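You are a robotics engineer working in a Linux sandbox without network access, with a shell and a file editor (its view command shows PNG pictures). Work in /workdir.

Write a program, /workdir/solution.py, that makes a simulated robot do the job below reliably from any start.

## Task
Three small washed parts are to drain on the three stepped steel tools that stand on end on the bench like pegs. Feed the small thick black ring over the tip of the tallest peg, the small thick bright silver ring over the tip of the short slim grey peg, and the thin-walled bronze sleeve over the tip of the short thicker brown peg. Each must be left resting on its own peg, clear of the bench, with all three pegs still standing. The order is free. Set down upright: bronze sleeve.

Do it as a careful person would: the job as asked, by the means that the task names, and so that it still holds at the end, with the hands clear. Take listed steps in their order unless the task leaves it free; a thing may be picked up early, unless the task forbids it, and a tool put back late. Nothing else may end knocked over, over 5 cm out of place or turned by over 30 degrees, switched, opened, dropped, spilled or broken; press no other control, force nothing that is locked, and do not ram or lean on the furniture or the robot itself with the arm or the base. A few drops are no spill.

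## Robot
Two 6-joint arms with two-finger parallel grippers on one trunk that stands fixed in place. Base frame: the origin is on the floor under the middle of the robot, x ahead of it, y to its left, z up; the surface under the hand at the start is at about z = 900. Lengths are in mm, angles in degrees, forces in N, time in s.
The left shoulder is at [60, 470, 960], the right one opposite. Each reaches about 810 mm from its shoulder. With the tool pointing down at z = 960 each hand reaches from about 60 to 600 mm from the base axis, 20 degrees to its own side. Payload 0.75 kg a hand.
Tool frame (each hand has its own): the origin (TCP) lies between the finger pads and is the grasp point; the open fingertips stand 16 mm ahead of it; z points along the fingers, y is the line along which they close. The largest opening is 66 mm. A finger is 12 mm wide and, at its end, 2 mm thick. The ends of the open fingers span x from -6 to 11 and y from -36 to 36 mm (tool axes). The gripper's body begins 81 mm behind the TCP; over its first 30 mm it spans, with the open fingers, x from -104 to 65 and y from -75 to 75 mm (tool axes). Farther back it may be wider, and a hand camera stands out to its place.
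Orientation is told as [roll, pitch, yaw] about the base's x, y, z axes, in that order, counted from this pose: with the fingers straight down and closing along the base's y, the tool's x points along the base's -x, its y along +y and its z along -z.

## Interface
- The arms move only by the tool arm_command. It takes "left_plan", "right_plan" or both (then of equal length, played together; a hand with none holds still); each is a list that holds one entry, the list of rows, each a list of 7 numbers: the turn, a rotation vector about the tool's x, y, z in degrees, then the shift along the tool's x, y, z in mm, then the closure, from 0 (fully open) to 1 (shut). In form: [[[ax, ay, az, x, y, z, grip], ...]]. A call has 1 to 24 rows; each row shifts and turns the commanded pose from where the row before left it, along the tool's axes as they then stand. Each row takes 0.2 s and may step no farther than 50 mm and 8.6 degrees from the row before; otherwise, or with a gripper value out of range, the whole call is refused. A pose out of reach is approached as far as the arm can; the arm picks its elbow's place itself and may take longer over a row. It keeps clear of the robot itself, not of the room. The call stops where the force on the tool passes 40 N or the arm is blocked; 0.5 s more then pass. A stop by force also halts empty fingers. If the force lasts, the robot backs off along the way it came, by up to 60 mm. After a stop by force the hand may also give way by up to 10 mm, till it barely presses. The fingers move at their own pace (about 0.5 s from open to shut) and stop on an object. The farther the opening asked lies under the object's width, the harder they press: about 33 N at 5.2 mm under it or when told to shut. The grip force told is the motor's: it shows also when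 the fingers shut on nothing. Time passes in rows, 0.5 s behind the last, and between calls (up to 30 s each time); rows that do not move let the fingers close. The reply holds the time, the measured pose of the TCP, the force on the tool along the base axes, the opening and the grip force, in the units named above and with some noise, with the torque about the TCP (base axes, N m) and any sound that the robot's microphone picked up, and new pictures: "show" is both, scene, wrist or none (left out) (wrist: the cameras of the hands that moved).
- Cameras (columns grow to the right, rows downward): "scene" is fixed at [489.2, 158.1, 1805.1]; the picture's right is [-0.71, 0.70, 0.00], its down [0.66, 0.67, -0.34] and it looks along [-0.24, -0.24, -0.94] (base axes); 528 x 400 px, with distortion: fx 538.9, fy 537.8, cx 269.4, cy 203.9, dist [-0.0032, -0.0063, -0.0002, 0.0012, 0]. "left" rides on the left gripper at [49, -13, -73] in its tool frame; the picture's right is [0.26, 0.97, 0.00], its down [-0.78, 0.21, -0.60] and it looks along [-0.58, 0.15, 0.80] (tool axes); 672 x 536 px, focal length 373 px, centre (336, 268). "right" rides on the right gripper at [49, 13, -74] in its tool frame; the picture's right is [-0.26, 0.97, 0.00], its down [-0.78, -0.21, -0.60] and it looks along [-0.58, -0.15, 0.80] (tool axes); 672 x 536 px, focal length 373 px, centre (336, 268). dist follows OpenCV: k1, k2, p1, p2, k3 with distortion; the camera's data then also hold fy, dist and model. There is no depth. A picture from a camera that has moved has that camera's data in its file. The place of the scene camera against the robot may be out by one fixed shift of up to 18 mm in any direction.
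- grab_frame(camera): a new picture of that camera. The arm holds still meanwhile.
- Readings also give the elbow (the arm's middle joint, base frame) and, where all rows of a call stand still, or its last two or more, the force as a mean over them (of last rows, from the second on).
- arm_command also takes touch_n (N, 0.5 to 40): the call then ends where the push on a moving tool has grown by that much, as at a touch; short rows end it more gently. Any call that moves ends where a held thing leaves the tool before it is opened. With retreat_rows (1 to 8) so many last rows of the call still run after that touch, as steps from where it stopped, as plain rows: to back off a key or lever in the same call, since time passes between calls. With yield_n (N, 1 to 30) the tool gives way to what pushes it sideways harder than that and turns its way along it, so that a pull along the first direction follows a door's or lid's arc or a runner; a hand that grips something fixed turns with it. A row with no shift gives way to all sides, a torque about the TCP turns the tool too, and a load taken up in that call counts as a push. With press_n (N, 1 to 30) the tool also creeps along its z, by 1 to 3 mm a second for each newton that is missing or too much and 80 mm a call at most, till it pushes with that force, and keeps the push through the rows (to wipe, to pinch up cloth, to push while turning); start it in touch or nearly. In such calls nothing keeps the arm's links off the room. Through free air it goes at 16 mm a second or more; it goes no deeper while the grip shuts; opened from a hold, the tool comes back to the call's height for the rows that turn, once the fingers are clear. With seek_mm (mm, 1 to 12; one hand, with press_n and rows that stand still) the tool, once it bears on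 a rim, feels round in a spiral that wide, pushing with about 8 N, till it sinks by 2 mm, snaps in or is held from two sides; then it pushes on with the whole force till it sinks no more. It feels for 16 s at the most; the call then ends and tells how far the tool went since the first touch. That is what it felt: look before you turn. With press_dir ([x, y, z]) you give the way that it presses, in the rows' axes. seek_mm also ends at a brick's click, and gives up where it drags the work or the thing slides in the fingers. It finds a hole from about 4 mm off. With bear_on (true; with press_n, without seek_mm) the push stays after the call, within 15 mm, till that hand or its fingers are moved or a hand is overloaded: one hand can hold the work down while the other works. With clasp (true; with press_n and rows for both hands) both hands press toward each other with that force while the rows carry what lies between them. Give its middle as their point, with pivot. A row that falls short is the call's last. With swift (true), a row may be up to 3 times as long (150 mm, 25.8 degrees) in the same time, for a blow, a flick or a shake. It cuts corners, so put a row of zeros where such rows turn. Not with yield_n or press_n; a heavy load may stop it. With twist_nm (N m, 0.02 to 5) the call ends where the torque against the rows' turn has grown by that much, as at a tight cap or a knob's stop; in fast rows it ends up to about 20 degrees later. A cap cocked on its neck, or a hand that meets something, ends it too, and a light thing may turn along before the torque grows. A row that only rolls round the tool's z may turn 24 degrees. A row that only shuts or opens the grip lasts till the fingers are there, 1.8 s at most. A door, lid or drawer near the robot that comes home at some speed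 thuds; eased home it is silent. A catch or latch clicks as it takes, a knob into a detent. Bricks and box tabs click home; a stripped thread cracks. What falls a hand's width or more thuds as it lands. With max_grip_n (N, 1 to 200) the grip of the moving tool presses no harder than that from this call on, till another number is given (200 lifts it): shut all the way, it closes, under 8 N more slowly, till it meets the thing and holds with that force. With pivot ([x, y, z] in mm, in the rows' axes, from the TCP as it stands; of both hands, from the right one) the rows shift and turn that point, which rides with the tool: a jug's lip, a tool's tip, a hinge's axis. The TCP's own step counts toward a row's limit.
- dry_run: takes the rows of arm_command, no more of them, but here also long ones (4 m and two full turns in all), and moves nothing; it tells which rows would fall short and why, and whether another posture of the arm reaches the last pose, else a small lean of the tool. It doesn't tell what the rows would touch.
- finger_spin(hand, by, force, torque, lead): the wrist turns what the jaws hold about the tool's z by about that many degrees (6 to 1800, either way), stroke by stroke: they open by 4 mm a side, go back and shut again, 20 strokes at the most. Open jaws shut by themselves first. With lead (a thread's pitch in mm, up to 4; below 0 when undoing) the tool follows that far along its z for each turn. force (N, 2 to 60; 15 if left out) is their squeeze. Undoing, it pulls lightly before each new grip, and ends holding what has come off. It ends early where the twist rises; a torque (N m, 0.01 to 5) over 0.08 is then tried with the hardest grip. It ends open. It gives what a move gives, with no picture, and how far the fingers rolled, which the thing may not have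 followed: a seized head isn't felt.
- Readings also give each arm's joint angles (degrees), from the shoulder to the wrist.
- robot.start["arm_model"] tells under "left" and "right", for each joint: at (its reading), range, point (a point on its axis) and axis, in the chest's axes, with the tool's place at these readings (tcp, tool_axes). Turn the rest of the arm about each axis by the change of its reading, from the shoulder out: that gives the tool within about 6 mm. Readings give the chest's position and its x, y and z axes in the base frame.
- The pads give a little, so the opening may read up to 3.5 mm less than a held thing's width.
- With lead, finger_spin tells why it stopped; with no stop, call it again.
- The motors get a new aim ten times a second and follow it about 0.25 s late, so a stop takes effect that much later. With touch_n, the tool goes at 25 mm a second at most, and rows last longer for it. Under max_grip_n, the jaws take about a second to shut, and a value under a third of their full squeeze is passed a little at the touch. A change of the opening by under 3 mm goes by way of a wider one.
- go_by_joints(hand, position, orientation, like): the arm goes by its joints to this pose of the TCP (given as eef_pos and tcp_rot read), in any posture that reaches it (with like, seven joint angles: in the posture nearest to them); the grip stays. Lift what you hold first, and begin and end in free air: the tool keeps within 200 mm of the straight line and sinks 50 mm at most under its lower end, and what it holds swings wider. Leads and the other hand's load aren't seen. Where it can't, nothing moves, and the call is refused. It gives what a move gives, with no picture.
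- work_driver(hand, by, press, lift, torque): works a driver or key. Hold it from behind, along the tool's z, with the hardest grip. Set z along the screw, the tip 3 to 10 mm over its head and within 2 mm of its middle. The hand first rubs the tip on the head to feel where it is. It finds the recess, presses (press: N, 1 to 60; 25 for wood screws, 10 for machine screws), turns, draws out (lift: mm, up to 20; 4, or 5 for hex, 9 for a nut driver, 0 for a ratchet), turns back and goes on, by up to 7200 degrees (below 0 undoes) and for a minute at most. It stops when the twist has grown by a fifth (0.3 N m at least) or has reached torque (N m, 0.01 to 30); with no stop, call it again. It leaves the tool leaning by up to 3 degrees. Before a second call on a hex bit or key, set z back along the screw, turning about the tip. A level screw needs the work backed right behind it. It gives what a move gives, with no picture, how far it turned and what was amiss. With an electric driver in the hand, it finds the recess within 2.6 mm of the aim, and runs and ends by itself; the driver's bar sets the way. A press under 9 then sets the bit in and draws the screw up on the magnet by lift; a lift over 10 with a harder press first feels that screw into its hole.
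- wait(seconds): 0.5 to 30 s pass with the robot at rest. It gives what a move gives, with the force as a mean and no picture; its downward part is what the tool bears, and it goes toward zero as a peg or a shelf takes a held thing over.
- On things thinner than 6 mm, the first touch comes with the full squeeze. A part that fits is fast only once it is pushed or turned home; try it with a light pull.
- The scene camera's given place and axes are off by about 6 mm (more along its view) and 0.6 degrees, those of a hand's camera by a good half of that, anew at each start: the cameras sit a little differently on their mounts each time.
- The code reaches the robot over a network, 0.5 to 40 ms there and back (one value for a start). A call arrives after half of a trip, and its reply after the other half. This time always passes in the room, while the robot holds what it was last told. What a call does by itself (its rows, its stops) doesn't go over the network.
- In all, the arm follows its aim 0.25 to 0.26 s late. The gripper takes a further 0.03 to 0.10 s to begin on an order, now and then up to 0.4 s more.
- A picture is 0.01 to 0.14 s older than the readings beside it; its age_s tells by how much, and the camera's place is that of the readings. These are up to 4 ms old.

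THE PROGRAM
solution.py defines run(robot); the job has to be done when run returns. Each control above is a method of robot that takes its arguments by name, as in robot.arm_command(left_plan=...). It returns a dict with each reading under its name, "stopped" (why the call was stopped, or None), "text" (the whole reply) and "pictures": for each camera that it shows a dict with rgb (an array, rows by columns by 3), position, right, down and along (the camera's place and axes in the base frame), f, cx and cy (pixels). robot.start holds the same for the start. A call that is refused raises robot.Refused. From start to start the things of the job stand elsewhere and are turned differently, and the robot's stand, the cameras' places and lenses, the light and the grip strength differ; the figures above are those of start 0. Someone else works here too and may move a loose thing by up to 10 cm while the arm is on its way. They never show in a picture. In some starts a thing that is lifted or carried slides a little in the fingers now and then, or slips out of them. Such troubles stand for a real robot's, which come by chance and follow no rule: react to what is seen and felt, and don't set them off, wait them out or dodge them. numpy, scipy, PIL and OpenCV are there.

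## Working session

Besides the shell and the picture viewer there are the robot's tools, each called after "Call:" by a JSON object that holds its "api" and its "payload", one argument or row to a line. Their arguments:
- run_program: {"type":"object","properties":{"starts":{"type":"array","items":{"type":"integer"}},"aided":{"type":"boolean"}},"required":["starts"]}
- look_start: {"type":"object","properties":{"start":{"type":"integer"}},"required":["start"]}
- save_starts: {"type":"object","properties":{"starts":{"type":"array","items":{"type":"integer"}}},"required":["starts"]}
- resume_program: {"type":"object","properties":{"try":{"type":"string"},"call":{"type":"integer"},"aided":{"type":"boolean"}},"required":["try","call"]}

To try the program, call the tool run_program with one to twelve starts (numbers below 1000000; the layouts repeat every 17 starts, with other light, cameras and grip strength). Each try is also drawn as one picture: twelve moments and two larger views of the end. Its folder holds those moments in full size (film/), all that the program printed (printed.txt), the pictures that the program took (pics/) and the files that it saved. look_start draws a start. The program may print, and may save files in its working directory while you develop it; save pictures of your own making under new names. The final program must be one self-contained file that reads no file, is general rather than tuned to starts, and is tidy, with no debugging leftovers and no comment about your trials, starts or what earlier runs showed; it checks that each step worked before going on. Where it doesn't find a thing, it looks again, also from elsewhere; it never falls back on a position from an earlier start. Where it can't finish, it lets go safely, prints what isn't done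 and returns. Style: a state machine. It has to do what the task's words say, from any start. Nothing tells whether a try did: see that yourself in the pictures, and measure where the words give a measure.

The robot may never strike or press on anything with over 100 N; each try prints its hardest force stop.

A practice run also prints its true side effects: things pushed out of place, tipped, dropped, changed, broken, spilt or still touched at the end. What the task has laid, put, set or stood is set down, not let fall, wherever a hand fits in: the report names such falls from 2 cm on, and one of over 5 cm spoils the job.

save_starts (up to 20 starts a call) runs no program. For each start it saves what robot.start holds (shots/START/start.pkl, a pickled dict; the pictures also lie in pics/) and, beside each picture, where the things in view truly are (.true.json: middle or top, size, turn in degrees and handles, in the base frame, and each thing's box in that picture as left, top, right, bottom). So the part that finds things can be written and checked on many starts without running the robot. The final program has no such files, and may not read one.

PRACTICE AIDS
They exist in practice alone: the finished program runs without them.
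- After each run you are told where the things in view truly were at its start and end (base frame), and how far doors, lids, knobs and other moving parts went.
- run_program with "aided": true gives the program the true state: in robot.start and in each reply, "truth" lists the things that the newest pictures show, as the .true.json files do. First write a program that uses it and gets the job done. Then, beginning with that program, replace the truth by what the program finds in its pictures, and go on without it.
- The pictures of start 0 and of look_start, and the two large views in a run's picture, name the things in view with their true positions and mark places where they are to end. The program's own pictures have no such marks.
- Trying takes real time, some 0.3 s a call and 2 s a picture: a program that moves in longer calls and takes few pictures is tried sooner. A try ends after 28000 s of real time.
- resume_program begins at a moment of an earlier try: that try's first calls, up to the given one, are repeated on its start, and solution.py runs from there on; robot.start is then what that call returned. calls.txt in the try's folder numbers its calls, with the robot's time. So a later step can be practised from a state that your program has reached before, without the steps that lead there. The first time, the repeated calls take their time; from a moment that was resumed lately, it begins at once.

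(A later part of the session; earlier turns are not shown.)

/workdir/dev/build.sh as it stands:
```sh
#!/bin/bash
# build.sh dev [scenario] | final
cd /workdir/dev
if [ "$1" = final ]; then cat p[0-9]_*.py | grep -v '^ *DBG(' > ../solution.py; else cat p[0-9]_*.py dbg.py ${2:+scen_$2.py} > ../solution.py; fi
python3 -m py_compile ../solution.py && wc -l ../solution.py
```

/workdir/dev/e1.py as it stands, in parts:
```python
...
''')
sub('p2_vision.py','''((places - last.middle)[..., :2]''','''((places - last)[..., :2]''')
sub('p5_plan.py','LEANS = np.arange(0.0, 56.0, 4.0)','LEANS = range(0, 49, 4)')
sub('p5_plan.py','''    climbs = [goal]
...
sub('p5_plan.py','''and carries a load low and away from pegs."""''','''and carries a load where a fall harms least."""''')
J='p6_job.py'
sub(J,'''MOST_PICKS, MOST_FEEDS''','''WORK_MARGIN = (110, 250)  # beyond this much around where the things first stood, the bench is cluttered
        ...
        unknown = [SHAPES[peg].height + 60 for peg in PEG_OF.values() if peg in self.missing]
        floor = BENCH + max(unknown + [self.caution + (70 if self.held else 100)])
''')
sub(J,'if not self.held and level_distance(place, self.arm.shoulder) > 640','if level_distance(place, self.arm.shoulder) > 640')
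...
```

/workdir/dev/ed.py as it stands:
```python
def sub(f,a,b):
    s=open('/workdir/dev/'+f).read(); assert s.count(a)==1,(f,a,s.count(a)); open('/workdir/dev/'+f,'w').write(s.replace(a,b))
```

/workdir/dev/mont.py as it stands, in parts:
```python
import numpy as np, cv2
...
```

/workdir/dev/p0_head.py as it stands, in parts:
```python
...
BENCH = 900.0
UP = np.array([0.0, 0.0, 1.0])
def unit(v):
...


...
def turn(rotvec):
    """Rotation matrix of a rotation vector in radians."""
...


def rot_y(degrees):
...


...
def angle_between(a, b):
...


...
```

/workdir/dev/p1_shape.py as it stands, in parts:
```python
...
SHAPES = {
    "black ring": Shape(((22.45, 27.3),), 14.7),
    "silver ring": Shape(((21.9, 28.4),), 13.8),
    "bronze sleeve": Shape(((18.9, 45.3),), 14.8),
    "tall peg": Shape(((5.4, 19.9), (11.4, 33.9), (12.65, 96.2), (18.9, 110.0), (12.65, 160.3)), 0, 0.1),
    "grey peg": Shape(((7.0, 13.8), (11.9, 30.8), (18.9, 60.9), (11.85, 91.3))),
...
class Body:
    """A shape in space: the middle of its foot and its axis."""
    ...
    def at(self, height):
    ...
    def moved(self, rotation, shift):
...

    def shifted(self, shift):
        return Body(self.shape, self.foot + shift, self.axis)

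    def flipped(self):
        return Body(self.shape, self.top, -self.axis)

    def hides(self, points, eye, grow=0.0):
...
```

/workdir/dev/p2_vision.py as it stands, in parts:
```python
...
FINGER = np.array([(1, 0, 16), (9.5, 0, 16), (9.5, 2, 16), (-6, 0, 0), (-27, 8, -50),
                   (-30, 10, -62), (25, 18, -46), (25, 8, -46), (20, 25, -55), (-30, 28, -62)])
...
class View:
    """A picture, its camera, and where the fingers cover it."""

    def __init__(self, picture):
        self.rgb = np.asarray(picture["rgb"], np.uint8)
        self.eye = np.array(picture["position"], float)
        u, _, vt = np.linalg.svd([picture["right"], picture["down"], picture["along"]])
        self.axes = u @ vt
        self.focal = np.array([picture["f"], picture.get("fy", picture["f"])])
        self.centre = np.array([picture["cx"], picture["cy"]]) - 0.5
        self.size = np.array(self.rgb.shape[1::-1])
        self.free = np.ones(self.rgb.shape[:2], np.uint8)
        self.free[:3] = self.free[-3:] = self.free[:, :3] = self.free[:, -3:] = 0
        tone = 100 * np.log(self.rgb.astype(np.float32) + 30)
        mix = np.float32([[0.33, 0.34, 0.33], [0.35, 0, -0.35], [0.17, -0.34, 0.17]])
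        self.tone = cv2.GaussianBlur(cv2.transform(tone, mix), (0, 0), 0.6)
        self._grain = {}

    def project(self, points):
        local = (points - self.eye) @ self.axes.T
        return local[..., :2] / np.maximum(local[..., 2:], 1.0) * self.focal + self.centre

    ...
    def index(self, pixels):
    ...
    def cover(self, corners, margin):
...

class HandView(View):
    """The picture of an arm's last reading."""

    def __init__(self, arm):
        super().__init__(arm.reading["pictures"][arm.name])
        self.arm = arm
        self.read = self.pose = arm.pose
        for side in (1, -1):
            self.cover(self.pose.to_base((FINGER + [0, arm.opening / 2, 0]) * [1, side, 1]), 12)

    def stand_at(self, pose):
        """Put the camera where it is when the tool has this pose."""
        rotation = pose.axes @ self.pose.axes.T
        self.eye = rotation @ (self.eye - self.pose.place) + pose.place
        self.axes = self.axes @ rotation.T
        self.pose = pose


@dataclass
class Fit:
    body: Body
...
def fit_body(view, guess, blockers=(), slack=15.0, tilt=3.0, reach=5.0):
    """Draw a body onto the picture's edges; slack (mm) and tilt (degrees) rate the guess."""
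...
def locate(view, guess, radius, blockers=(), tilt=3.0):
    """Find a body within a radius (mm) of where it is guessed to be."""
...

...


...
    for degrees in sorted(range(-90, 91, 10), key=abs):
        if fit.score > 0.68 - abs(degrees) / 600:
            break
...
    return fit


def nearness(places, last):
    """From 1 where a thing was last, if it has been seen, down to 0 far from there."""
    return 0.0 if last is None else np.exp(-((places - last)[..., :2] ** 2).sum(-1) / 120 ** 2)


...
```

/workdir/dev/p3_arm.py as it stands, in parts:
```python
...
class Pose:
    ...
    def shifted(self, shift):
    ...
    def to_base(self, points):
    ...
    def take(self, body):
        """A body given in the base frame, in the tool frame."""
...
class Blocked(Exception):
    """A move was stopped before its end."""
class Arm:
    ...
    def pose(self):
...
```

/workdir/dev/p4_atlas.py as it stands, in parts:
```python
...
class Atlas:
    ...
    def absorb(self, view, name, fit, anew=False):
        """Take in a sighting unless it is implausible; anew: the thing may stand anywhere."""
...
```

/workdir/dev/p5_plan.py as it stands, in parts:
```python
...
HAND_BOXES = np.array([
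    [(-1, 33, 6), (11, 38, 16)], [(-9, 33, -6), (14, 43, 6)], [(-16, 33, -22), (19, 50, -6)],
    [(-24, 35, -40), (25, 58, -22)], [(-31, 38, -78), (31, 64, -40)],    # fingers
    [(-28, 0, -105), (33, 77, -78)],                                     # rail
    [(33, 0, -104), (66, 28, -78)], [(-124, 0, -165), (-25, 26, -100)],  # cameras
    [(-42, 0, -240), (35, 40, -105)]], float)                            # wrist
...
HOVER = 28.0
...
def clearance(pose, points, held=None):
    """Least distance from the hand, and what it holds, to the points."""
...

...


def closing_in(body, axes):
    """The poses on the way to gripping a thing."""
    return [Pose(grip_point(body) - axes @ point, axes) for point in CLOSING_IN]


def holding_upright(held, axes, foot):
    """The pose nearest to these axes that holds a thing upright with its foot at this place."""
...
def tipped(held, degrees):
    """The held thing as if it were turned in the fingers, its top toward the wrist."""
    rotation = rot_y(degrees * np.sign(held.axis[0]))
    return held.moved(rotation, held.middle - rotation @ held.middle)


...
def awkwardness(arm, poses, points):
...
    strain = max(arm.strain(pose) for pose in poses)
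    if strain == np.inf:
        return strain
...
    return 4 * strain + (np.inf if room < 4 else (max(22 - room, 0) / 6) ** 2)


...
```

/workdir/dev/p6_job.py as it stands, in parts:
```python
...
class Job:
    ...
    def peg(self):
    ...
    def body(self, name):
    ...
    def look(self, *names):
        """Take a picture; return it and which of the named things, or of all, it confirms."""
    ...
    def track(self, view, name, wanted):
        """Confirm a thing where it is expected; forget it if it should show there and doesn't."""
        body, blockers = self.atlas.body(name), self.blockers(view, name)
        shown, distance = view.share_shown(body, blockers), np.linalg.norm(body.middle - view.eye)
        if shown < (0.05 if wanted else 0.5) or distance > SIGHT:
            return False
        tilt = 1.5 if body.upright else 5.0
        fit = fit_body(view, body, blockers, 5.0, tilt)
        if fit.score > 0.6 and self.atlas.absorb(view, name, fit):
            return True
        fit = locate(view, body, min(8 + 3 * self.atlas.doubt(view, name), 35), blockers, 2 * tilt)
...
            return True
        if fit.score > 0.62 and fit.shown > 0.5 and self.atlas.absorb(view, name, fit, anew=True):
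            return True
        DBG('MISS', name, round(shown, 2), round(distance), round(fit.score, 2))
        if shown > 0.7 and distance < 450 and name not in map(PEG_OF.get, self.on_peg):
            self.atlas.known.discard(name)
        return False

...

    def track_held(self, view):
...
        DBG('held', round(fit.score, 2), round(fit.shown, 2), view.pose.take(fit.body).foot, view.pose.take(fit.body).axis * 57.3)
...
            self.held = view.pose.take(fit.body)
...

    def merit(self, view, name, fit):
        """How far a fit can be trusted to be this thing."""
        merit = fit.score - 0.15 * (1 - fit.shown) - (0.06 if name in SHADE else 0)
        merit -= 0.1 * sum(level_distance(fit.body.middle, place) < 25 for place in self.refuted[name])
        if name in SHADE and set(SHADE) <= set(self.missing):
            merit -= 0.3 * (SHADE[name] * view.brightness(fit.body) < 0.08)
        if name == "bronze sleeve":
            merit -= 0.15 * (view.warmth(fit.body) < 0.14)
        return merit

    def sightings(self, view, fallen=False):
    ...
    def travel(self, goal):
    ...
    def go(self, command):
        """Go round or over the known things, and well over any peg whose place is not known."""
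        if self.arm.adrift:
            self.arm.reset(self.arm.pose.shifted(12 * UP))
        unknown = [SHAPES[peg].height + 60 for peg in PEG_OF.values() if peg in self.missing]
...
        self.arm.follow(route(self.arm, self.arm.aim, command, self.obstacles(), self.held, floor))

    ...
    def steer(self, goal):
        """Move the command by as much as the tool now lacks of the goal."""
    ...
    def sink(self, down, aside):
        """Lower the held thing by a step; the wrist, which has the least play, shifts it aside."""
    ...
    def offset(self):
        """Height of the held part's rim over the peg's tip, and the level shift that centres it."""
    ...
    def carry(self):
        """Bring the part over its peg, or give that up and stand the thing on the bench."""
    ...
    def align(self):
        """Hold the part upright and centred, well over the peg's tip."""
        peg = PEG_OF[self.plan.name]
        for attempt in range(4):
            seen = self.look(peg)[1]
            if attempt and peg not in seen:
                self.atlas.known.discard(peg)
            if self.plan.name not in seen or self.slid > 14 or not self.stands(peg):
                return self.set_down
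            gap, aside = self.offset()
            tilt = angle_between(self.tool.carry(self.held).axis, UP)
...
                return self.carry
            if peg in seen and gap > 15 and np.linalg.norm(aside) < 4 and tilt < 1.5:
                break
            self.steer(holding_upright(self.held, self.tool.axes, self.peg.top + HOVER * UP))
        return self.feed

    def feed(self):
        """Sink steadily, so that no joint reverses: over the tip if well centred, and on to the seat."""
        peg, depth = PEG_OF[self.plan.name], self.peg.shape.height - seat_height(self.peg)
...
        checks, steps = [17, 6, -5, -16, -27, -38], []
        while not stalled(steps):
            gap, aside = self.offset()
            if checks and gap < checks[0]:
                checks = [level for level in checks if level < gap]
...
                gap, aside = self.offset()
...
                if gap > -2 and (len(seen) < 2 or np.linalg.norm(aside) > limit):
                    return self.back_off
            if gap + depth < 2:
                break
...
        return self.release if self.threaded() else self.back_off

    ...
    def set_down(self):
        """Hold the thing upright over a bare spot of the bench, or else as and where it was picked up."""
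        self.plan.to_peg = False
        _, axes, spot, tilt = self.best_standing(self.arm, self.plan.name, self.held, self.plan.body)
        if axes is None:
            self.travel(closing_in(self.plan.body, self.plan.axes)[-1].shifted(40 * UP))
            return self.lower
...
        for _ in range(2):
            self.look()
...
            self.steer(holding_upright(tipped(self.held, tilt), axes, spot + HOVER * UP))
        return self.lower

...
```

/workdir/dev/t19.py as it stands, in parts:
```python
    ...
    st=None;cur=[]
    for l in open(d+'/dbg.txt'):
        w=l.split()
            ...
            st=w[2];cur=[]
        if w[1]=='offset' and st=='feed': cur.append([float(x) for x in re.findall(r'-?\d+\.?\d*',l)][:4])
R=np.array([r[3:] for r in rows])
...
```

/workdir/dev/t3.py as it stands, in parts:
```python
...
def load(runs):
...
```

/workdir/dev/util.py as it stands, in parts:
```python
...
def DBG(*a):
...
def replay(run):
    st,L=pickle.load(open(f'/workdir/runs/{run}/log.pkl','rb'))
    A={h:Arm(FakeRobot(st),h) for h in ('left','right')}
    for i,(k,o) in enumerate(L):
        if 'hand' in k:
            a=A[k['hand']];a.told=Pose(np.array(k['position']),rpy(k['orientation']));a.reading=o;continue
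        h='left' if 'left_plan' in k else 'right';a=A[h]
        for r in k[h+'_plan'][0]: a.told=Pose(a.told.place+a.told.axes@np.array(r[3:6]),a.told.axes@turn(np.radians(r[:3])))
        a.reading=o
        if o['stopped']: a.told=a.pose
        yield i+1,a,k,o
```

```bash
cd /workdir/dev && grep -c "between" p6_job.py; python3 - <<'P'
from ed import sub
sub('p6_job.py','''    def track_held(self, view):
        guess, blockers = view.pose.carry(self.held), self.blockers(view, self.plan.name)
        fit = fit_body(view, guess, blockers, 4.0, 4.0, 8.0)
        for degrees in sorted(range(-90, 91, 10), key=abs):
            if fit.score > 0.68 - abs(degrees) / 600:
                break
            rotation = turn(np.radians(degrees) * view.pose.axes[:, 1])
            slid = guess.moved(rotation, view.pose.place - rotation @ view.pose.place - 8 * UP)
            other = locate(view, slid, 24.0, blockers, 8.0)
            if other.score > fit.score + 0.04:
                fit = other
        DBG('held', round(fit.score, 2), round(fit.shown, 2), view.pose.take(fit.body).foot, view.pose.take(fit.body).axis * 57.3)
        if fit.score < 0.57:
            return False
        self.held = view.pose.take(fit.body)
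        return True
''','''    def track_held(self, view):
        fit = locate_held(view, self.held)
        DBG('held', round(fit.score, 2), round(fit.shown, 2), view.pose.take(fit.body).foot, view.pose.take(fit.body).axis * 57.3)
        if fit.score > 0.48:
            self.held = view.pose.take(fit.body)
        return fit.score > 0.48
''')
sub('p2_vision.py','''def nearness(places, last):''','''def between_pads(body):
    """Whether the fingers could be holding a body that has this place in the tool frame."""
    x, y, z = body.at(np.clip(-body.foot @ body.axis, 0, body.shape.height))
    return np.hypot(x - 3, z - 3) < 16 and abs(y) < 10 and abs(body.axis[1]) < 0.1


def locate_held(view, held):
    """Find the thing in the fingers, which may have slid and turned along the pads."""
    guess, tool = view.pose.carry(held), view.pose
    fit = fit_body(view, guess, slack=4.0, tilt=4.0, reach=8.0)
    needed = fit.score + 0.08
    for degrees in sorted(range(-90, 91, 10), key=abs):
        if fit.score > 0.68 - abs(degrees) / 600:
            break
        rotation = turn(np.radians(degrees) * tool.axes[:, 1])
        slid = guess.moved(rotation, tool.place - rotation @ tool.place - 8 * UP)
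        other = locate(view, slid, 24.0, tilt=8.0)
        if other.score > needed and other.shown > 0.4 and between_pads(tool.take(other.body)):
            fit, needed = other, other.score
    return fit


def nearness(places, last):''')
sub('p6_job.py','''        if fit.score > (0.5 if body.upright else 0.45) and self.atlas.absorb(view, name, fit):
''','''        least = np.interp(distance, [150, 300], [0.4, 0.5 if body.upright else 0.45])
        if fit.score > least and self.atlas.absorb(view, name, fit):
''')
sub('p6_job.py','''                seen = self.look(peg)[1]
                gap, aside = self.offset()
                limit = 1.1 + 0.2 * self.feeds + max(gap - 7, 0) / 2 + max(2.5 - gap, 0) / 2
''','''                held, seen = self.held, self.look(peg)[1]
                if gap < -2 and np.linalg.norm(self.offset()[1] - aside) > 2 * play:
                    self.held = held  # on its peg the part cannot have moved so far
                gap, aside = self.offset()
                limit = 0.6 * play + 0.2 * self.feeds + max(gap - 7, 0) / 2 + max(2.5 - gap, 0) / 2
''')
sub('p6_job.py','''        checks, steps = [17, 6, -5, -16, -27, -38], []
''','''        play = self.held.shape.bore - self.peg.shape.steps[-1][0]
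        checks, steps = [17, 6, -5, -16, -27, -38], []
''')
sub('p6_job.py','''            steps.append(self.sink(np.clip(gap - 4 if gap > 6 else gap + depth - 1, 2, 4), 0.5 * aside))
''','''            down = np.clip(gap - 4 if gap > 6 else gap + depth - 1, 2, 4)
            steps.append(self.sink(down, np.clip(0.5 * aside, -1.5, 1.5)))
''')
sub('p6_job.py','''        floor = BENCH + max(unknown + [self.caution + (70 if self.held else 100)])
''','''        lowest = max(70, np.linalg.norm(self.held.foot) + 35) if self.held else 100
        floor = BENCH + max(unknown + [lowest + self.caution])
''')
sub('p6_job.py','''            tilt = angle_between(self.tool.carry(self.held).axis, UP)
''','''            tilt = angle_between(self.tool.carry(self.held).axis, UP)
            if tilt > 15:
                return self.carry
''')
sub('p6_job.py','''        self.travel(holding_upright(tipped(self.held, tilt), axes, spot + 45 * UP))
        for _ in range(2):
            if self.plan.name in self.look()[1]:
                self.steer(holding_upright(tipped(self.held, tilt), axes, spot + HOVER * UP))
''','''        planned = self.held
        self.travel(holding_upright(tipped(planned, tilt), axes, spot + 45 * UP))
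        for _ in range(2):
            self.look()
            if angle_between(self.held.axis, planned.axis) > 15:
                raise Blocked("the thing has turned in the fingers")
            self.steer(holding_upright(tipped(self.held, tilt), axes, spot + HOVER * UP))
''')
sub('p5_plan.py','''def closing_in(body, axes):''','''def headroom(pose):
    """Height of the hand's body over the bench."""
    boxes = HAND_BOXES[HAND_BOXES[:, 0, 1] == 0]
    rise = pose.axes[2] * [1, -np.sign(pose.axes[2, 1]), 1]
    return pose.place[2] - BENCH + (boxes * rise).min(1).sum(1).min()


def closing_in(body, axes):''')
sub('p5_plan.py','''    """A cost that grows as the poses near the arm's limits or the points."""''','''    """A cost that grows as the poses near the arm's limits, the bench or the points."""''')
sub('p5_plan.py','''    room = min(clearance(pose, points) for pose in poses)
''','''    room = min(min(clearance(pose, points), headroom(pose)) for pose in poses)
''')
P
./build.sh dev; cat > t21.py <<'P'
# re-run the held tracking on logged pictures and list where it differs from the log
from util import *
import re,multiprocessing as mp
def one(d):
    run=os.path.basename(d);H={};new=set();fresh=False;out=[];sc=[]
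    for l in open(d+'/dbg.txt'):
        w=l.split()
        if w[1]=='PLAN': name=' '.join(w[2:4]);fresh=True
        if w[1]=='held':
            n=[float(x) for x in re.findall(r'-?\d+\.?\d*',l)];H[int(w[0])]=(name,n[1],Body(SHAPES[name],np.array(n[3:6]),unit(np.array(n[6:9]))),fresh);fresh=False
    for i,a,k,o in replay(run):
        if i in H:
            name,s,b,fresh=H[i];v=HandView(a)
            if fresh: held=b
            f=locate_held(v,held);r=v.pose.take(f.body);sc.append(f.score)
            if np.linalg.norm(r.middle-b.middle)>1.5 or f.score<.52 or not between_pads(r): out.append((run,i,name,s,round(f.score,2),round(f.shown,2),'log',b.foot.round(1),'new',r.foot.round(1),'prev',held.foot.round(1),between_pads(r)))
            if f.score>.48: held=r
    return out,sc
ds=[d for p in sys.argv[1:] for d in sorted(glob.glob(f'/workdir/runs/{p}_*')) if os.path.exists(d+'/log.pkl')]
R=mp.Pool(4).map(one,ds)
for o,_ in R:
    for r in o: print(*r)
sc=np.concatenate([s for _,s in R]);print(len(sc),np.percentile(sc,[0,1,5,25,50]))
P
python3 t21.py 009 010 011 012 015 016 | cut -c1-170 | tail -50
```

```text
3
1500 ../solution.py
012_start15 215 bronze sleeve 0.65 0.62 0.67 log [15.9 -3.3 32.9] new [17.1 -3.2 34.8] prev [18.1 -2.9 34.2] True
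012_start15 217 bronze sleeve 0.58 0.59 0.66 log [17.5 -3.5 32.6] new [18.5 -3.2 34.2] prev [17.1 -3.2 34.8] True
012_start15 219 bronze sleeve 0.87 0.67 0.67 log [17.  -2.6 32.5] new [17.2 -2.9 35.3] prev [18.5 -3.2 34.2] True
012_start15 221 bronze sleeve 0.84 0.75 0.66 log [17.1 -2.8 32.4] new [17.2 -3.  33.7] prev [17.2 -2.9 35.3] True
012_start15 223 bronze sleeve 0.73 0.69 0.66 log [17.2 -2.9 32.5] new [17.3 -3.1 34.1] prev [17.2 -3.  33.7] True
012_start15 295 silver ring 0.63 0.63 0.66 log [18.   1.6 23.8] new [16.6  1.3 18.7] prev [15.7  0.9 19.5] True
012_start15 308 silver ring 0.64 0.89 0.67 log [18.2  1.8 23.7] new [17.3  1.6 20.9] prev [16.6  1.3 18.7] True
012_start15 310 silver ring 0.63 0.88 0.68 log [17.9  1.9 23.7] new [17.   1.8 20.9] prev [17.3  1.6 20.9] True
012_start15 320 silver ring 0.71 0.86 0.68 log [17.9  1.5 22.7] new [17.3  1.4 20.8] prev [17.   1.8 20.9] True
012_start15 326 silver ring 0.69 0.87 0.68 log [17.9  1.4 22.9] new [17.2  1.2 21. ] prev [17.3  1.4 20.8] True
012_start15 331 silver ring 0.72 0.89 0.68 log [17.9  1.6 23. ] new [17.3  1.5 21.2] prev [17.2  1.2 21. ] True
012_start15 338 silver ring 0.73 0.88 0.68 log [17.9  1.5 23. ] new [17.3  1.4 21.1] prev [17.3  1.5 21.2] True
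012_start15 342 silver ring 0.88 0.66 0.7 log [17.9  1.4 23. ] new [18.6  1.5 25.6] prev [17.3  1.4 21.1] True
012_start19 141 bronze sleeve 0.71 0.78 0.66 log [16.6 -3.1 29.5] new [16.5 -2.9 28.2] prev [16.3 -2.3 29.7] True
012_start19 143 bronze sleeve 0.71 0.75 0.64 log [16.1 -2.3 29.5] new [16.  -2.1 28. ] prev [16.5 -2.9 28.2] True
012_start20 366 black ring 0.78 0.68 0.75 log [18.2 -3.3 24.8] new [19.  -3.4 27.6] prev [18.8 -3.3 27.3] True
012_start20 370 black ring 0.79 0.68 0.75 log [18.4 -3.1 25. ] new [19.2 -3.2 27.9] prev [19.  -3.4 27.6] True
012_start20 374 black ring 0.81 0.67 0.75 log [18.3 -3.1 25. ] new [19.2 -3.1 27.8] prev [19.2 -3.2 27.9] True
012_start20 378 black ring 0.8 0.65 0.75 log [18.2 -3.1 25. ] new [19.1 -3.1 27.8] prev [19.2 -3.1 27.8] True
012_start20 382 black ring 0.87 0.74 0.75 log [18.3 -3.1 25.1] new [18.8 -3.1 26.4] prev [19.1 -3.1 27.8] True
012_start20 386 black ring 0.81 0.63 0.75 log [18.4 -3.4 24.6] new [19.  -3.3 26.4] prev [18.8 -3.1 26.4] True
015_start15 285 black ring 0.84 0.5 0.68 log [14.4  1.3 26.4] new [14.4  0.8 22.8] prev [13.4  1.2 23.9] True
015_start20 125 bronze sleeve 0.63 0.64 0.62 log [20.2 -2.4 32.2] new [19.1 -1.9 29.4] prev [18.8 -1.3 28.5] True
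015_start20 127 bronze sleeve 0.68 0.81 0.63 log [20.5 -1.6 31.1] new [19.8 -1.6 29.8] prev [19.1 -1.9 29.4] True
015_start20 130 bronze sleeve 0.67 0.82 0.63 log [20.2 -2.  31.2] new [19.8 -1.8 29.6] prev [19.8 -1.6 29.8] True
015_start20 133 bronze sleeve 0.67 0.78 0.63 log [19.9 -1.9 31.6] new [19.7 -1.7 29.7] prev [19.8 -1.8 29.6] True
015_start20 137 bronze sleeve 0.72 0.79 0.63 log [20.  -1.8 31.7] new [19.9 -1.5 29.7] prev [19.7 -1.7 29.7] True
015_start20 141 bronze sleeve 0.64 0.76 0.63 log [14.6 -1.3 35.3] new [19.6 -2.1 29.5] prev [19.9 -1.5 29.7] True
015_start23 24 bronze sleeve 0.81 0.77 0.68 log [16.6  1.  27.8] new [16.7  0.9 29. ] prev [16.6  1.  27.8] True
016_start39 98 black ring 0.63 0.57 0.69 log [  7.4 -14.6  38.8] new [17.4 -3.7 14. ] prev [17.5 -3.6 14. ] True
016_start39 100 black ring 0.88 0.63 0.7 log [  2.3 -22.8  61.3] new [17.2 -3.6 14.5] prev [17.4 -3.7 14. ] True
016_start39 102 black ring 0.39 0.67 0.69 log [ -4.7 -12.3  42.5] new [17.6 -3.6 14.3] prev [17.2 -3.6 14.5] True
016_start39 104 black ring 0.34 0.74 0.69 log [-1.  -4.3 38.4] new [17.7 -3.4 14.8] prev [17.6 -3.6 14.3] True
016_start39 105 black ring 0.37 0.74 0.69 log [-12.3 -17.   54.2] new [17.7 -3.5 14.9] prev [17.7 -3.4 14.8] True
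016_start39 140 black ring 0.74 0.68 0.69 log [15.5 -3.6 17.5] new [15.8 -3.5 19. ] prev [15.9 -4.  18.2] True
016_start39 142 black ring 0.76 0.66 0.69 log [15.3 -3.5 17.2] new [15.9 -3.7 19.3] prev [15.8 -3.5 19. ] True
016_start39 144 black ring 0.85 0.7 0.71 log [15.6 -3.9 17.3] new [16.4 -3.9 19. ] prev [15.9 -3.7 19.3] True
016_start39 146 black ring 0.87 0.7 0.71 log [15.7 -3.7 17.4] new [16.4 -3.8 19. ] prev [16.4 -3.9 19. ] True
016_start39 183 tall peg 0.5 0.62 0.43 log [ 98.2  -4.2 -40.3] new [ 97.2  -3.5 -36.7] prev [92.2 -0.6 56.4] True
016_start39 184 tall peg 0.5 0.67 0.44 log [ 98.3  -4.3 -40.2] new [ 96.8  -3.8 -35.8] prev [ 97.2  -3.5 -36.7] True
016_start39 230 bronze sleeve 0.59 0.51 0.73 log [ 5.7 -3.2 32.4] new [ 4.7 -3.7 33.8] prev [ 8.4 -2.7 31.6] True
016_start39 232 bronze sleeve 0.61 0.51 0.73 log [ 5.8 -3.4 32.6] new [ 4.9 -3.7 34.1] prev [ 4.7 -3.7 33.8] True
016_start40 26 bronze sleeve 0.72 0.66 0.61 log [19.1  3.4 26.9] new [19.2  3.5 28.2] prev [19.3  3.  28. ] True
016_start40 30 bronze sleeve 0.7 0.58 0.61 log [19.1  3.2 26.8] new [19.3  3.5 29.2] prev [19.2  3.5 28.2] True
016_start40 34 bronze sleeve 0.74 0.64 0.61 log [19.2  3.4 26.4] new [19.4  3.2 28.7] prev [19.3  3.5 29.2] True
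016_start40 38 bronze sleeve 0.71 0.66 0.61 log [19.4  3.3 27.9] new [19.5  3.1 29.1] prev [19.4  3.2 28.7] True
016_start40 86 black ring 0.82 0.6 0.71 log [18.4 -4.  14.4] new [19.6 -3.8 17.1] prev [19.4 -3.9 15. ] True
016_start40 128 silver ring 0.78 0.63 0.7 log [18.7  3.2 23. ] new [21.1  2.6 18. ] prev [21.2  2.5 18. ] True
016_start41 42 bronze sleeve 0.76 0.65 0.69 log [17.4  6.5 28.1] new [17.6  6.4 31.2] prev [17.9  6.  31.5] True
1180 [0.4  0.59 0.65 0.74 0.79]
```

```bash
cd /workdir/dev && nproc && cat > t22.py <<'P'
# steadiness of held-fit variants on logged pictures
from util import *
import re,multiprocessing as mp
cv2.setNumThreads(1)
def plain(v,held): return locate_held(v,held)
def polish(v,fit,rounds,moves,reach):
    for _ in range(rounds):
        b=fit.body;sight=unit(b.middle-v.eye);side=v.pose.axes[:,1];up=np.cross(sight,side);st=[]
        for s in(1,-1):
            if 's' in moves: st.append(b.shifted(3*s*sight))
            if 'u' in moves: st.append(b.shifted(2*s*up))
            if 't' in moves: R=turn(s*.07*side);st.append(b.moved(R,b.middle-R@b.middle))
        o=max((fit_body(v,x,slack=4.,tilt=4.,reach=reach) for x in st),key=lambda f:f.score)
        if o.score<fit.score+.02: break
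        fit=o
    return fit
V={'plain':plain,
   's4':lambda v,h:polish(v,plain(v,h),3,'s',4.),
   'sut4':lambda v,h:polish(v,plain(v,h),3,'sut',4.),
   'sut2.5':lambda v,h:polish(v,plain(v,h),3,'sut',2.5),
   'both':lambda v,h:polish(v,max(plain(v,h),fit_body(v,v.pose.carry(h),slack=4.,tilt=4.,reach=2.5),key=lambda f:f.score),3,'sut',4.)}
def one(d):
    run=os.path.basename(d);H={};fresh=False;out={k:[] for k in V};held={}
    for l in open(d+'/dbg.txt'):
        w=l.split()
        if w[1]=='PLAN': name=' '.join(w[2:4]);fresh=True
        if w[1]=='held':
            n=[float(x) for x in re.findall(r'-?\d+\.?\d*',l)];H[int(w[0])]=(name,n[1],Body(SHAPES[name],np.array(n[3:6]),unit(np.array(n[6:9]))),fresh);fresh=False
    for i,a,k,o in replay(run):
        if i in H:
            name,s,b,fresh=H[i];v=HandView(a)
            for key,fn in V.items():
                if fresh: held[key]=b
                t=time.process_time();f=fn(v,held[key]);t=time.process_time()-t;r=v.pose.take(f.body)
                d_=r.foot-held[key].foot;out[key].append((f.score,np.linalg.norm(d_-(d_@r.axis)*r.axis),t,int(run[:3]),int(run[9:]),i))
                if f.score>.48: held[key]=r
    return out
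ds=[d for p in sys.argv[1:] for d in sorted(glob.glob(f'/workdir/runs/{p}_*')) if os.path.exists(d+'/log.pkl')]
R=mp.Pool(4).map(one,ds,1)
for k in V:
    A=np.array(sum((r[k] for r in R),[]));print(k,len(A),'score',np.percentile(A[:,0],[0,1,5,25,50]),'side',np.percentile(A[:,1],[50,75,90,95]),'>0.7',(A[:,1]>.7).sum(),'>1.2',(A[:,1]>1.2).sum(),'t %.2f'%A[:,2].mean())
pickle.dump(R,open('held.pkl','wb'))
P
OMP_NUM_THREADS=1 OPENBLAS_NUM_THREADS=1 timeout 570 python3 t22.py 012 015 016
```

```text
2
plain 751 score [0.4  0.57 0.65 0.75 0.79] side [0.3  0.54 1.15 1.64] >0.7 138 >1.2 70 t 0.10
s4 751 score [0.56 0.62 0.68 0.76 0.8 ] side [0.29 0.51 1.11 1.52] >0.7 127 >1.2 64 t 0.10
sut4 751 score [0.6  0.63 0.69 0.77 0.8 ] side [0.29 0.51 1.11 1.55] >0.7 128 >1.2 65 t 0.15
sut2.5 751 score [0.59 0.64 0.7  0.77 0.8 ] side [0.29 0.51 1.1  1.48] >0.7 128 >1.2 64 t 0.15
both 751 score [0.57 0.65 0.7  0.77 0.8 ] side [0.28 0.5  1.11 1.52] >0.7 126 >1.2 64 t 0.16
```

```bash
cd /workdir/dev && python3 - <<'P'
import pickle,numpy as np
R=pickle.load(open('held.pkl','rb'))
for r in R:
    A=np.array(r['sut2.5']);B=np.array(r['plain'])
    print(int(A[0,3]),int(A[0,4]),len(A),'big',(A[:,1]>.8).sum(),(B[:,1]>.8).sum(),' '.join('%d:%.1f'%(a[5],a[1]) for a in A if a[1]>.8)[:170])
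P
awk '$2=="held" && $1>=22 && $1<=60' ../runs/015_start23/dbg.txt;  awk '$2=="held" && $1>=20 && $1<=60' ../runs/016_start42/dbg.txt
```

```text
12 15 67 big 11 18 75:1.0 126:1.1 128:1.2 130:1.7 134:2.0 136:0.9 140:1.1 173:1.7 217:1.2 219:0.9 452:0.8
12 16 84 big 23 22 44:1.0 50:1.2 55:1.7 61:1.1 65:1.5 71:1.2 73:3.0 75:1.1 81:0.8 83:1.6 85:3.0 95:1.2 97:1.3 196:3.2 237:1.1 239:1.1 241:1.5 243:1.9 245:1.0 249:0.9 284:1.4 349:1.6 357:2.3
12 19 121 big 36 36 63:0.9 78:0.9 83:1.1 98:1.1 133:0.9 141:1.0 143:0.9 149:1.1 198:1.4 202:1.4 208:1.7 212:1.5 218:1.6 222:1.5 228:1.4 232:1.3 236:0.9 238:1.7 242:1.2 248:1.6 287:1.4 291:1.
12 20 106 big 8 7 191:1.0 237:1.0 249:2.2 358:1.3 407:1.4 409:1.4 411:0.9 415:1.1
15 11 27 big 3 3 31:0.9 115:1.1 171:1.0
15 15 29 big 3 5 40:1.0 262:2.2 264:1.2
15 20 34 big 3 3 78:4.3 82:2.0 180:1.6
15 23 29 big 2 3 67:1.3 127:3.1
16 34 28 big 0 0 
16 35 33 big 6 6 106:3.2 108:4.0 113:1.1 163:1.3 166:2.9 199:1.5
16 36 25 big 1 1 140:3.2
16 37 27 big 2 2 77:2.8 124:1.8
16 38 24 big 3 3 42:1.9 79:1.0 118:2.2
16 39 37 big 5 3 30:2.2 102:0.9 104:1.0 183:83.3 230:3.1
16 40 24 big 2 2 24:2.3 110:1.0
16 41 32 big 3 2 38:0.9 40:1.1 82:0.9
16 42 24 big 2 2 37:1.0 119:2.4
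24 held 0.81 0.67 [16.6  1.  27.8] [-26.7  -0.1 -50.7]
26 held 0.76 0.66 [16.8  1.3 27.6] [-26.5  -0.4 -50.8]
30 held 0.76 0.67 [16.8  1.2 27.8] [-26.6  -0.2 -50.7]
34 held 0.78 0.67 [16.6  1.5 27.4] [-26.6  -0.2 -50.7]
38 held 0.72 0.68 [16.7  1.  28.6] [-27.5  -0.3 -50.3]
40 held 0.72 0.69 [17.1  1.3 28.9] [-27.7  -0.4 -50.1]
60 held 0.83 0.68 [17.2  0.9 15.1] [-43.6   0.7 -37.2]
35 held 0.75 0.62 [18.2  4.1 27.2] [-26.4  -0.7 -50.9]
37 held 0.84 0.61 [17.5  3.4 27.5] [-26.8  -0.7 -50.7]
39 held 0.81 0.62 [17.7  3.6 27.6] [-26.8  -0.8 -50.7]
42 held 0.85 0.61 [17.8  3.5 27.8] [-26.8  -0.8 -50.7]
45 held 0.85 0.61 [17.7  3.4 27.7] [-26.7  -0.8 -50.7]
49 held 0.84 0.62 [17.7  3.5 27.7] [-26.7  -0.8 -50.7]
53 held 0.83 0.61 [17.7  3.6 27.6] [-26.8  -0.9 -50.6]
```

```bash
cd /workdir/dev && python3 - <<'P'
from ed import sub
sub('p1_shape.py','''    def shifted(self, shift):
        return Body(self.shape, self.foot + shift, self.axis)
''','''    def shifted(self, shift):
        return Body(self.shape, self.foot + shift, self.axis)

    def turned(self, rotation, about):
        return self.moved(rotation, about - rotation @ about)
''')
sub('p5_plan.py','''    rotation = rot_y(degrees * np.sign(held.axis[0]))
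    return held.moved(rotation, held.middle - rotation @ held.middle)
''','''    return held.turned(rot_y(degrees * np.sign(held.axis[0])), held.middle)
''')
s=open('p2_vision.py').read()
a=s.index('def locate_held');b=s.index('def nearness')
s=s[:a]+'''def polished(view, fit):
    """The best of the fits that start beside this one; a near rim easily locks onto its neighbour."""
    body, hinge, starts = fit.body, view.pose.axes[:, 1], []
    for sign in (1, -1):
        sight = sign * unit(body.middle - view.eye)
        starts += [body.shifted(3 * sight), body.shifted(2 * np.cross(sight, hinge)),
                   body.turned(turn(0.07 * sign * hinge), body.middle)]
    fits = [fit_body(view, start, slack=4.0, tilt=4.0, reach=2.5) for start in starts]
    best = max(fits, key=lambda f: f.score)
    return polished(view, best) if best.score > fit.score + 0.02 else fit


def locate_held(view, held):
    """Find the thing in the fingers, which may have slid and turned along the pads."""
    tool = view.pose
    guess = tool.carry(held)
    fit = polished(view, fit_body(view, guess, slack=4.0, tilt=4.0, reach=8.0))
    needed = fit.score + 0.06
    for degrees in sorted(range(-90, 91, 10), key=abs):
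        if fit.score > 0.68 - abs(degrees) / 600:
            break
        turned = guess.turned(turn(np.radians(degrees) * tool.axes[:, 1]), tool.place)
        other = locate(view, turned.shifted(-8 * UP), 24.0, tilt=8.0)
        if other.score > needed and other.shown > 0.4 and between_pads(tool.take(other.body)):
            fit = polished(view, other)
            needed = fit.score
    return fit


'''+s[b:]
# one View class
a=s.index('class HandView');b=s.index('@dataclass\nclass Fit')
s=s[:a]+s[b:]
s=s.replace('''    """A picture, its camera, and where the fingers cover it."""

    def __init__(self, picture):
''','''    """The picture of an arm's last reading, its camera, and where the fingers cover it."""

    def __init__(self, arm):
        picture = arm.reading["pictures"][arm.name]
        self.arm = arm
        self.read = self.pose = arm.pose
''').replace('''self.free[:, :3] = self.free[:, -3:] = 0
''','''self.free[:, :3] = self.free[:, -3:] = 0
        for side in (1, -1):
            self.cover(self.pose.to_base((FINGER + [0, arm.opening / 2, 0]) * [1, side, 1]), 12)
''').replace('''    def project(self, points):''','''    def stand_at(self, pose):
        """Put the camera where it is when the tool has this pose."""
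        rotation = pose.axes @ self.pose.axes.T
        self.eye = rotation @ (self.eye - self.pose.place) + pose.place
        self.axes = self.axes @ rotation.T
        self.pose = pose

    def project(self, points):''')
open('p2_vision.py','w').write(s)
P
sed -i 's/HandView/View/g' p6_job.py t2[12].py t16.py t18.py t6.py; ./build.sh dev; export OMP_NUM_THREADS=1 OPENBLAS_NUM_THREADS=1; python3 t7.py 2>&1 | tail -20 | cut -c1-200; timeout 500 python3 t14.py 3 L 12
```

```text
1509 ../solution.py
1 3 bla l l48 el 108/52/49 rows23
3 3 bro r l28 el 105/100/99 rows25 | sil r l20 el 60/60/57 rows20
5 3 sil r l24 el 108/113/82 rows24 | bla r l48 el 57/86/52 rows18
6 3 bla l l48 el 113/51/48 rows23 | sil r l44 el 87/53/51 rows18
7 3 sil r l48 el 87/55/53 rows10
8 3 sil r l32 el 57/67/64 rows25
9 3 bla l l44 el 104/55/52 rows19 | sil r l48 el 104/48/46 rows14
10 3 bla l l40 el 110/57/54 rows17 | sil r l28 el 50/75/56 rows21
11 3 sil r l48 el 98/50/48 rows15
12 3 bro r l28 el 107/100/98 rows24 | bla l l48 el 119/59/50 rows21
13 3 sil l l40 el 69/64/57 rows15
14 3 bro r l28 el 107/110/108 rows27 | bla l l40 el 59/94/41 rows26
15 3 sil l l44 el 68/61/40 rows16
16 3 sil r l48 el 107/61/53 rows19
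126 153 8.7
(5, 'bronze sleeve', array([ 363., -367.]), 320, -85, 64, 2, 1.5)
(5, 'bronze sleeve', array([ 379., -299.]), 361, 79, 79, 1, 0.7)
(4, 'bronze sleeve', array([ 370., -284.]), 362, 55, 75, 2, 1.6)
(12, 'bronze sleeve', array([ 384., -296.]), 368, 52, 65, 1, 0.7)
(7, 'black ring', array([341., 176.]), 406, -56, 84, 2, 1.9)
(16, 'bronze sleeve', array([ 379., -215.]), 408, -7, 72, 0, 0.0)
(11, 'bronze sleeve', array([ 382., -190.]), 427, -9, 73, 1, 0.3)
(12, 'silver ring', array([ 398., -190.]), 439, -86, 102, 2, 1.1)
(14, 'black ring', array([233.,  64.]), 441, -19, 72, 1, 1.1)
(15, 'bronze sleeve', array([ 437., -234.]), 445, -75, 60, 2, 1.2)
(14, 'silver ring', array([302., -71.]), 467, 58, 79, 1, 0.5)
(10, 'silver ring', array([ 380., -116.]), 478, 63, 71, 1, 0.6)
```

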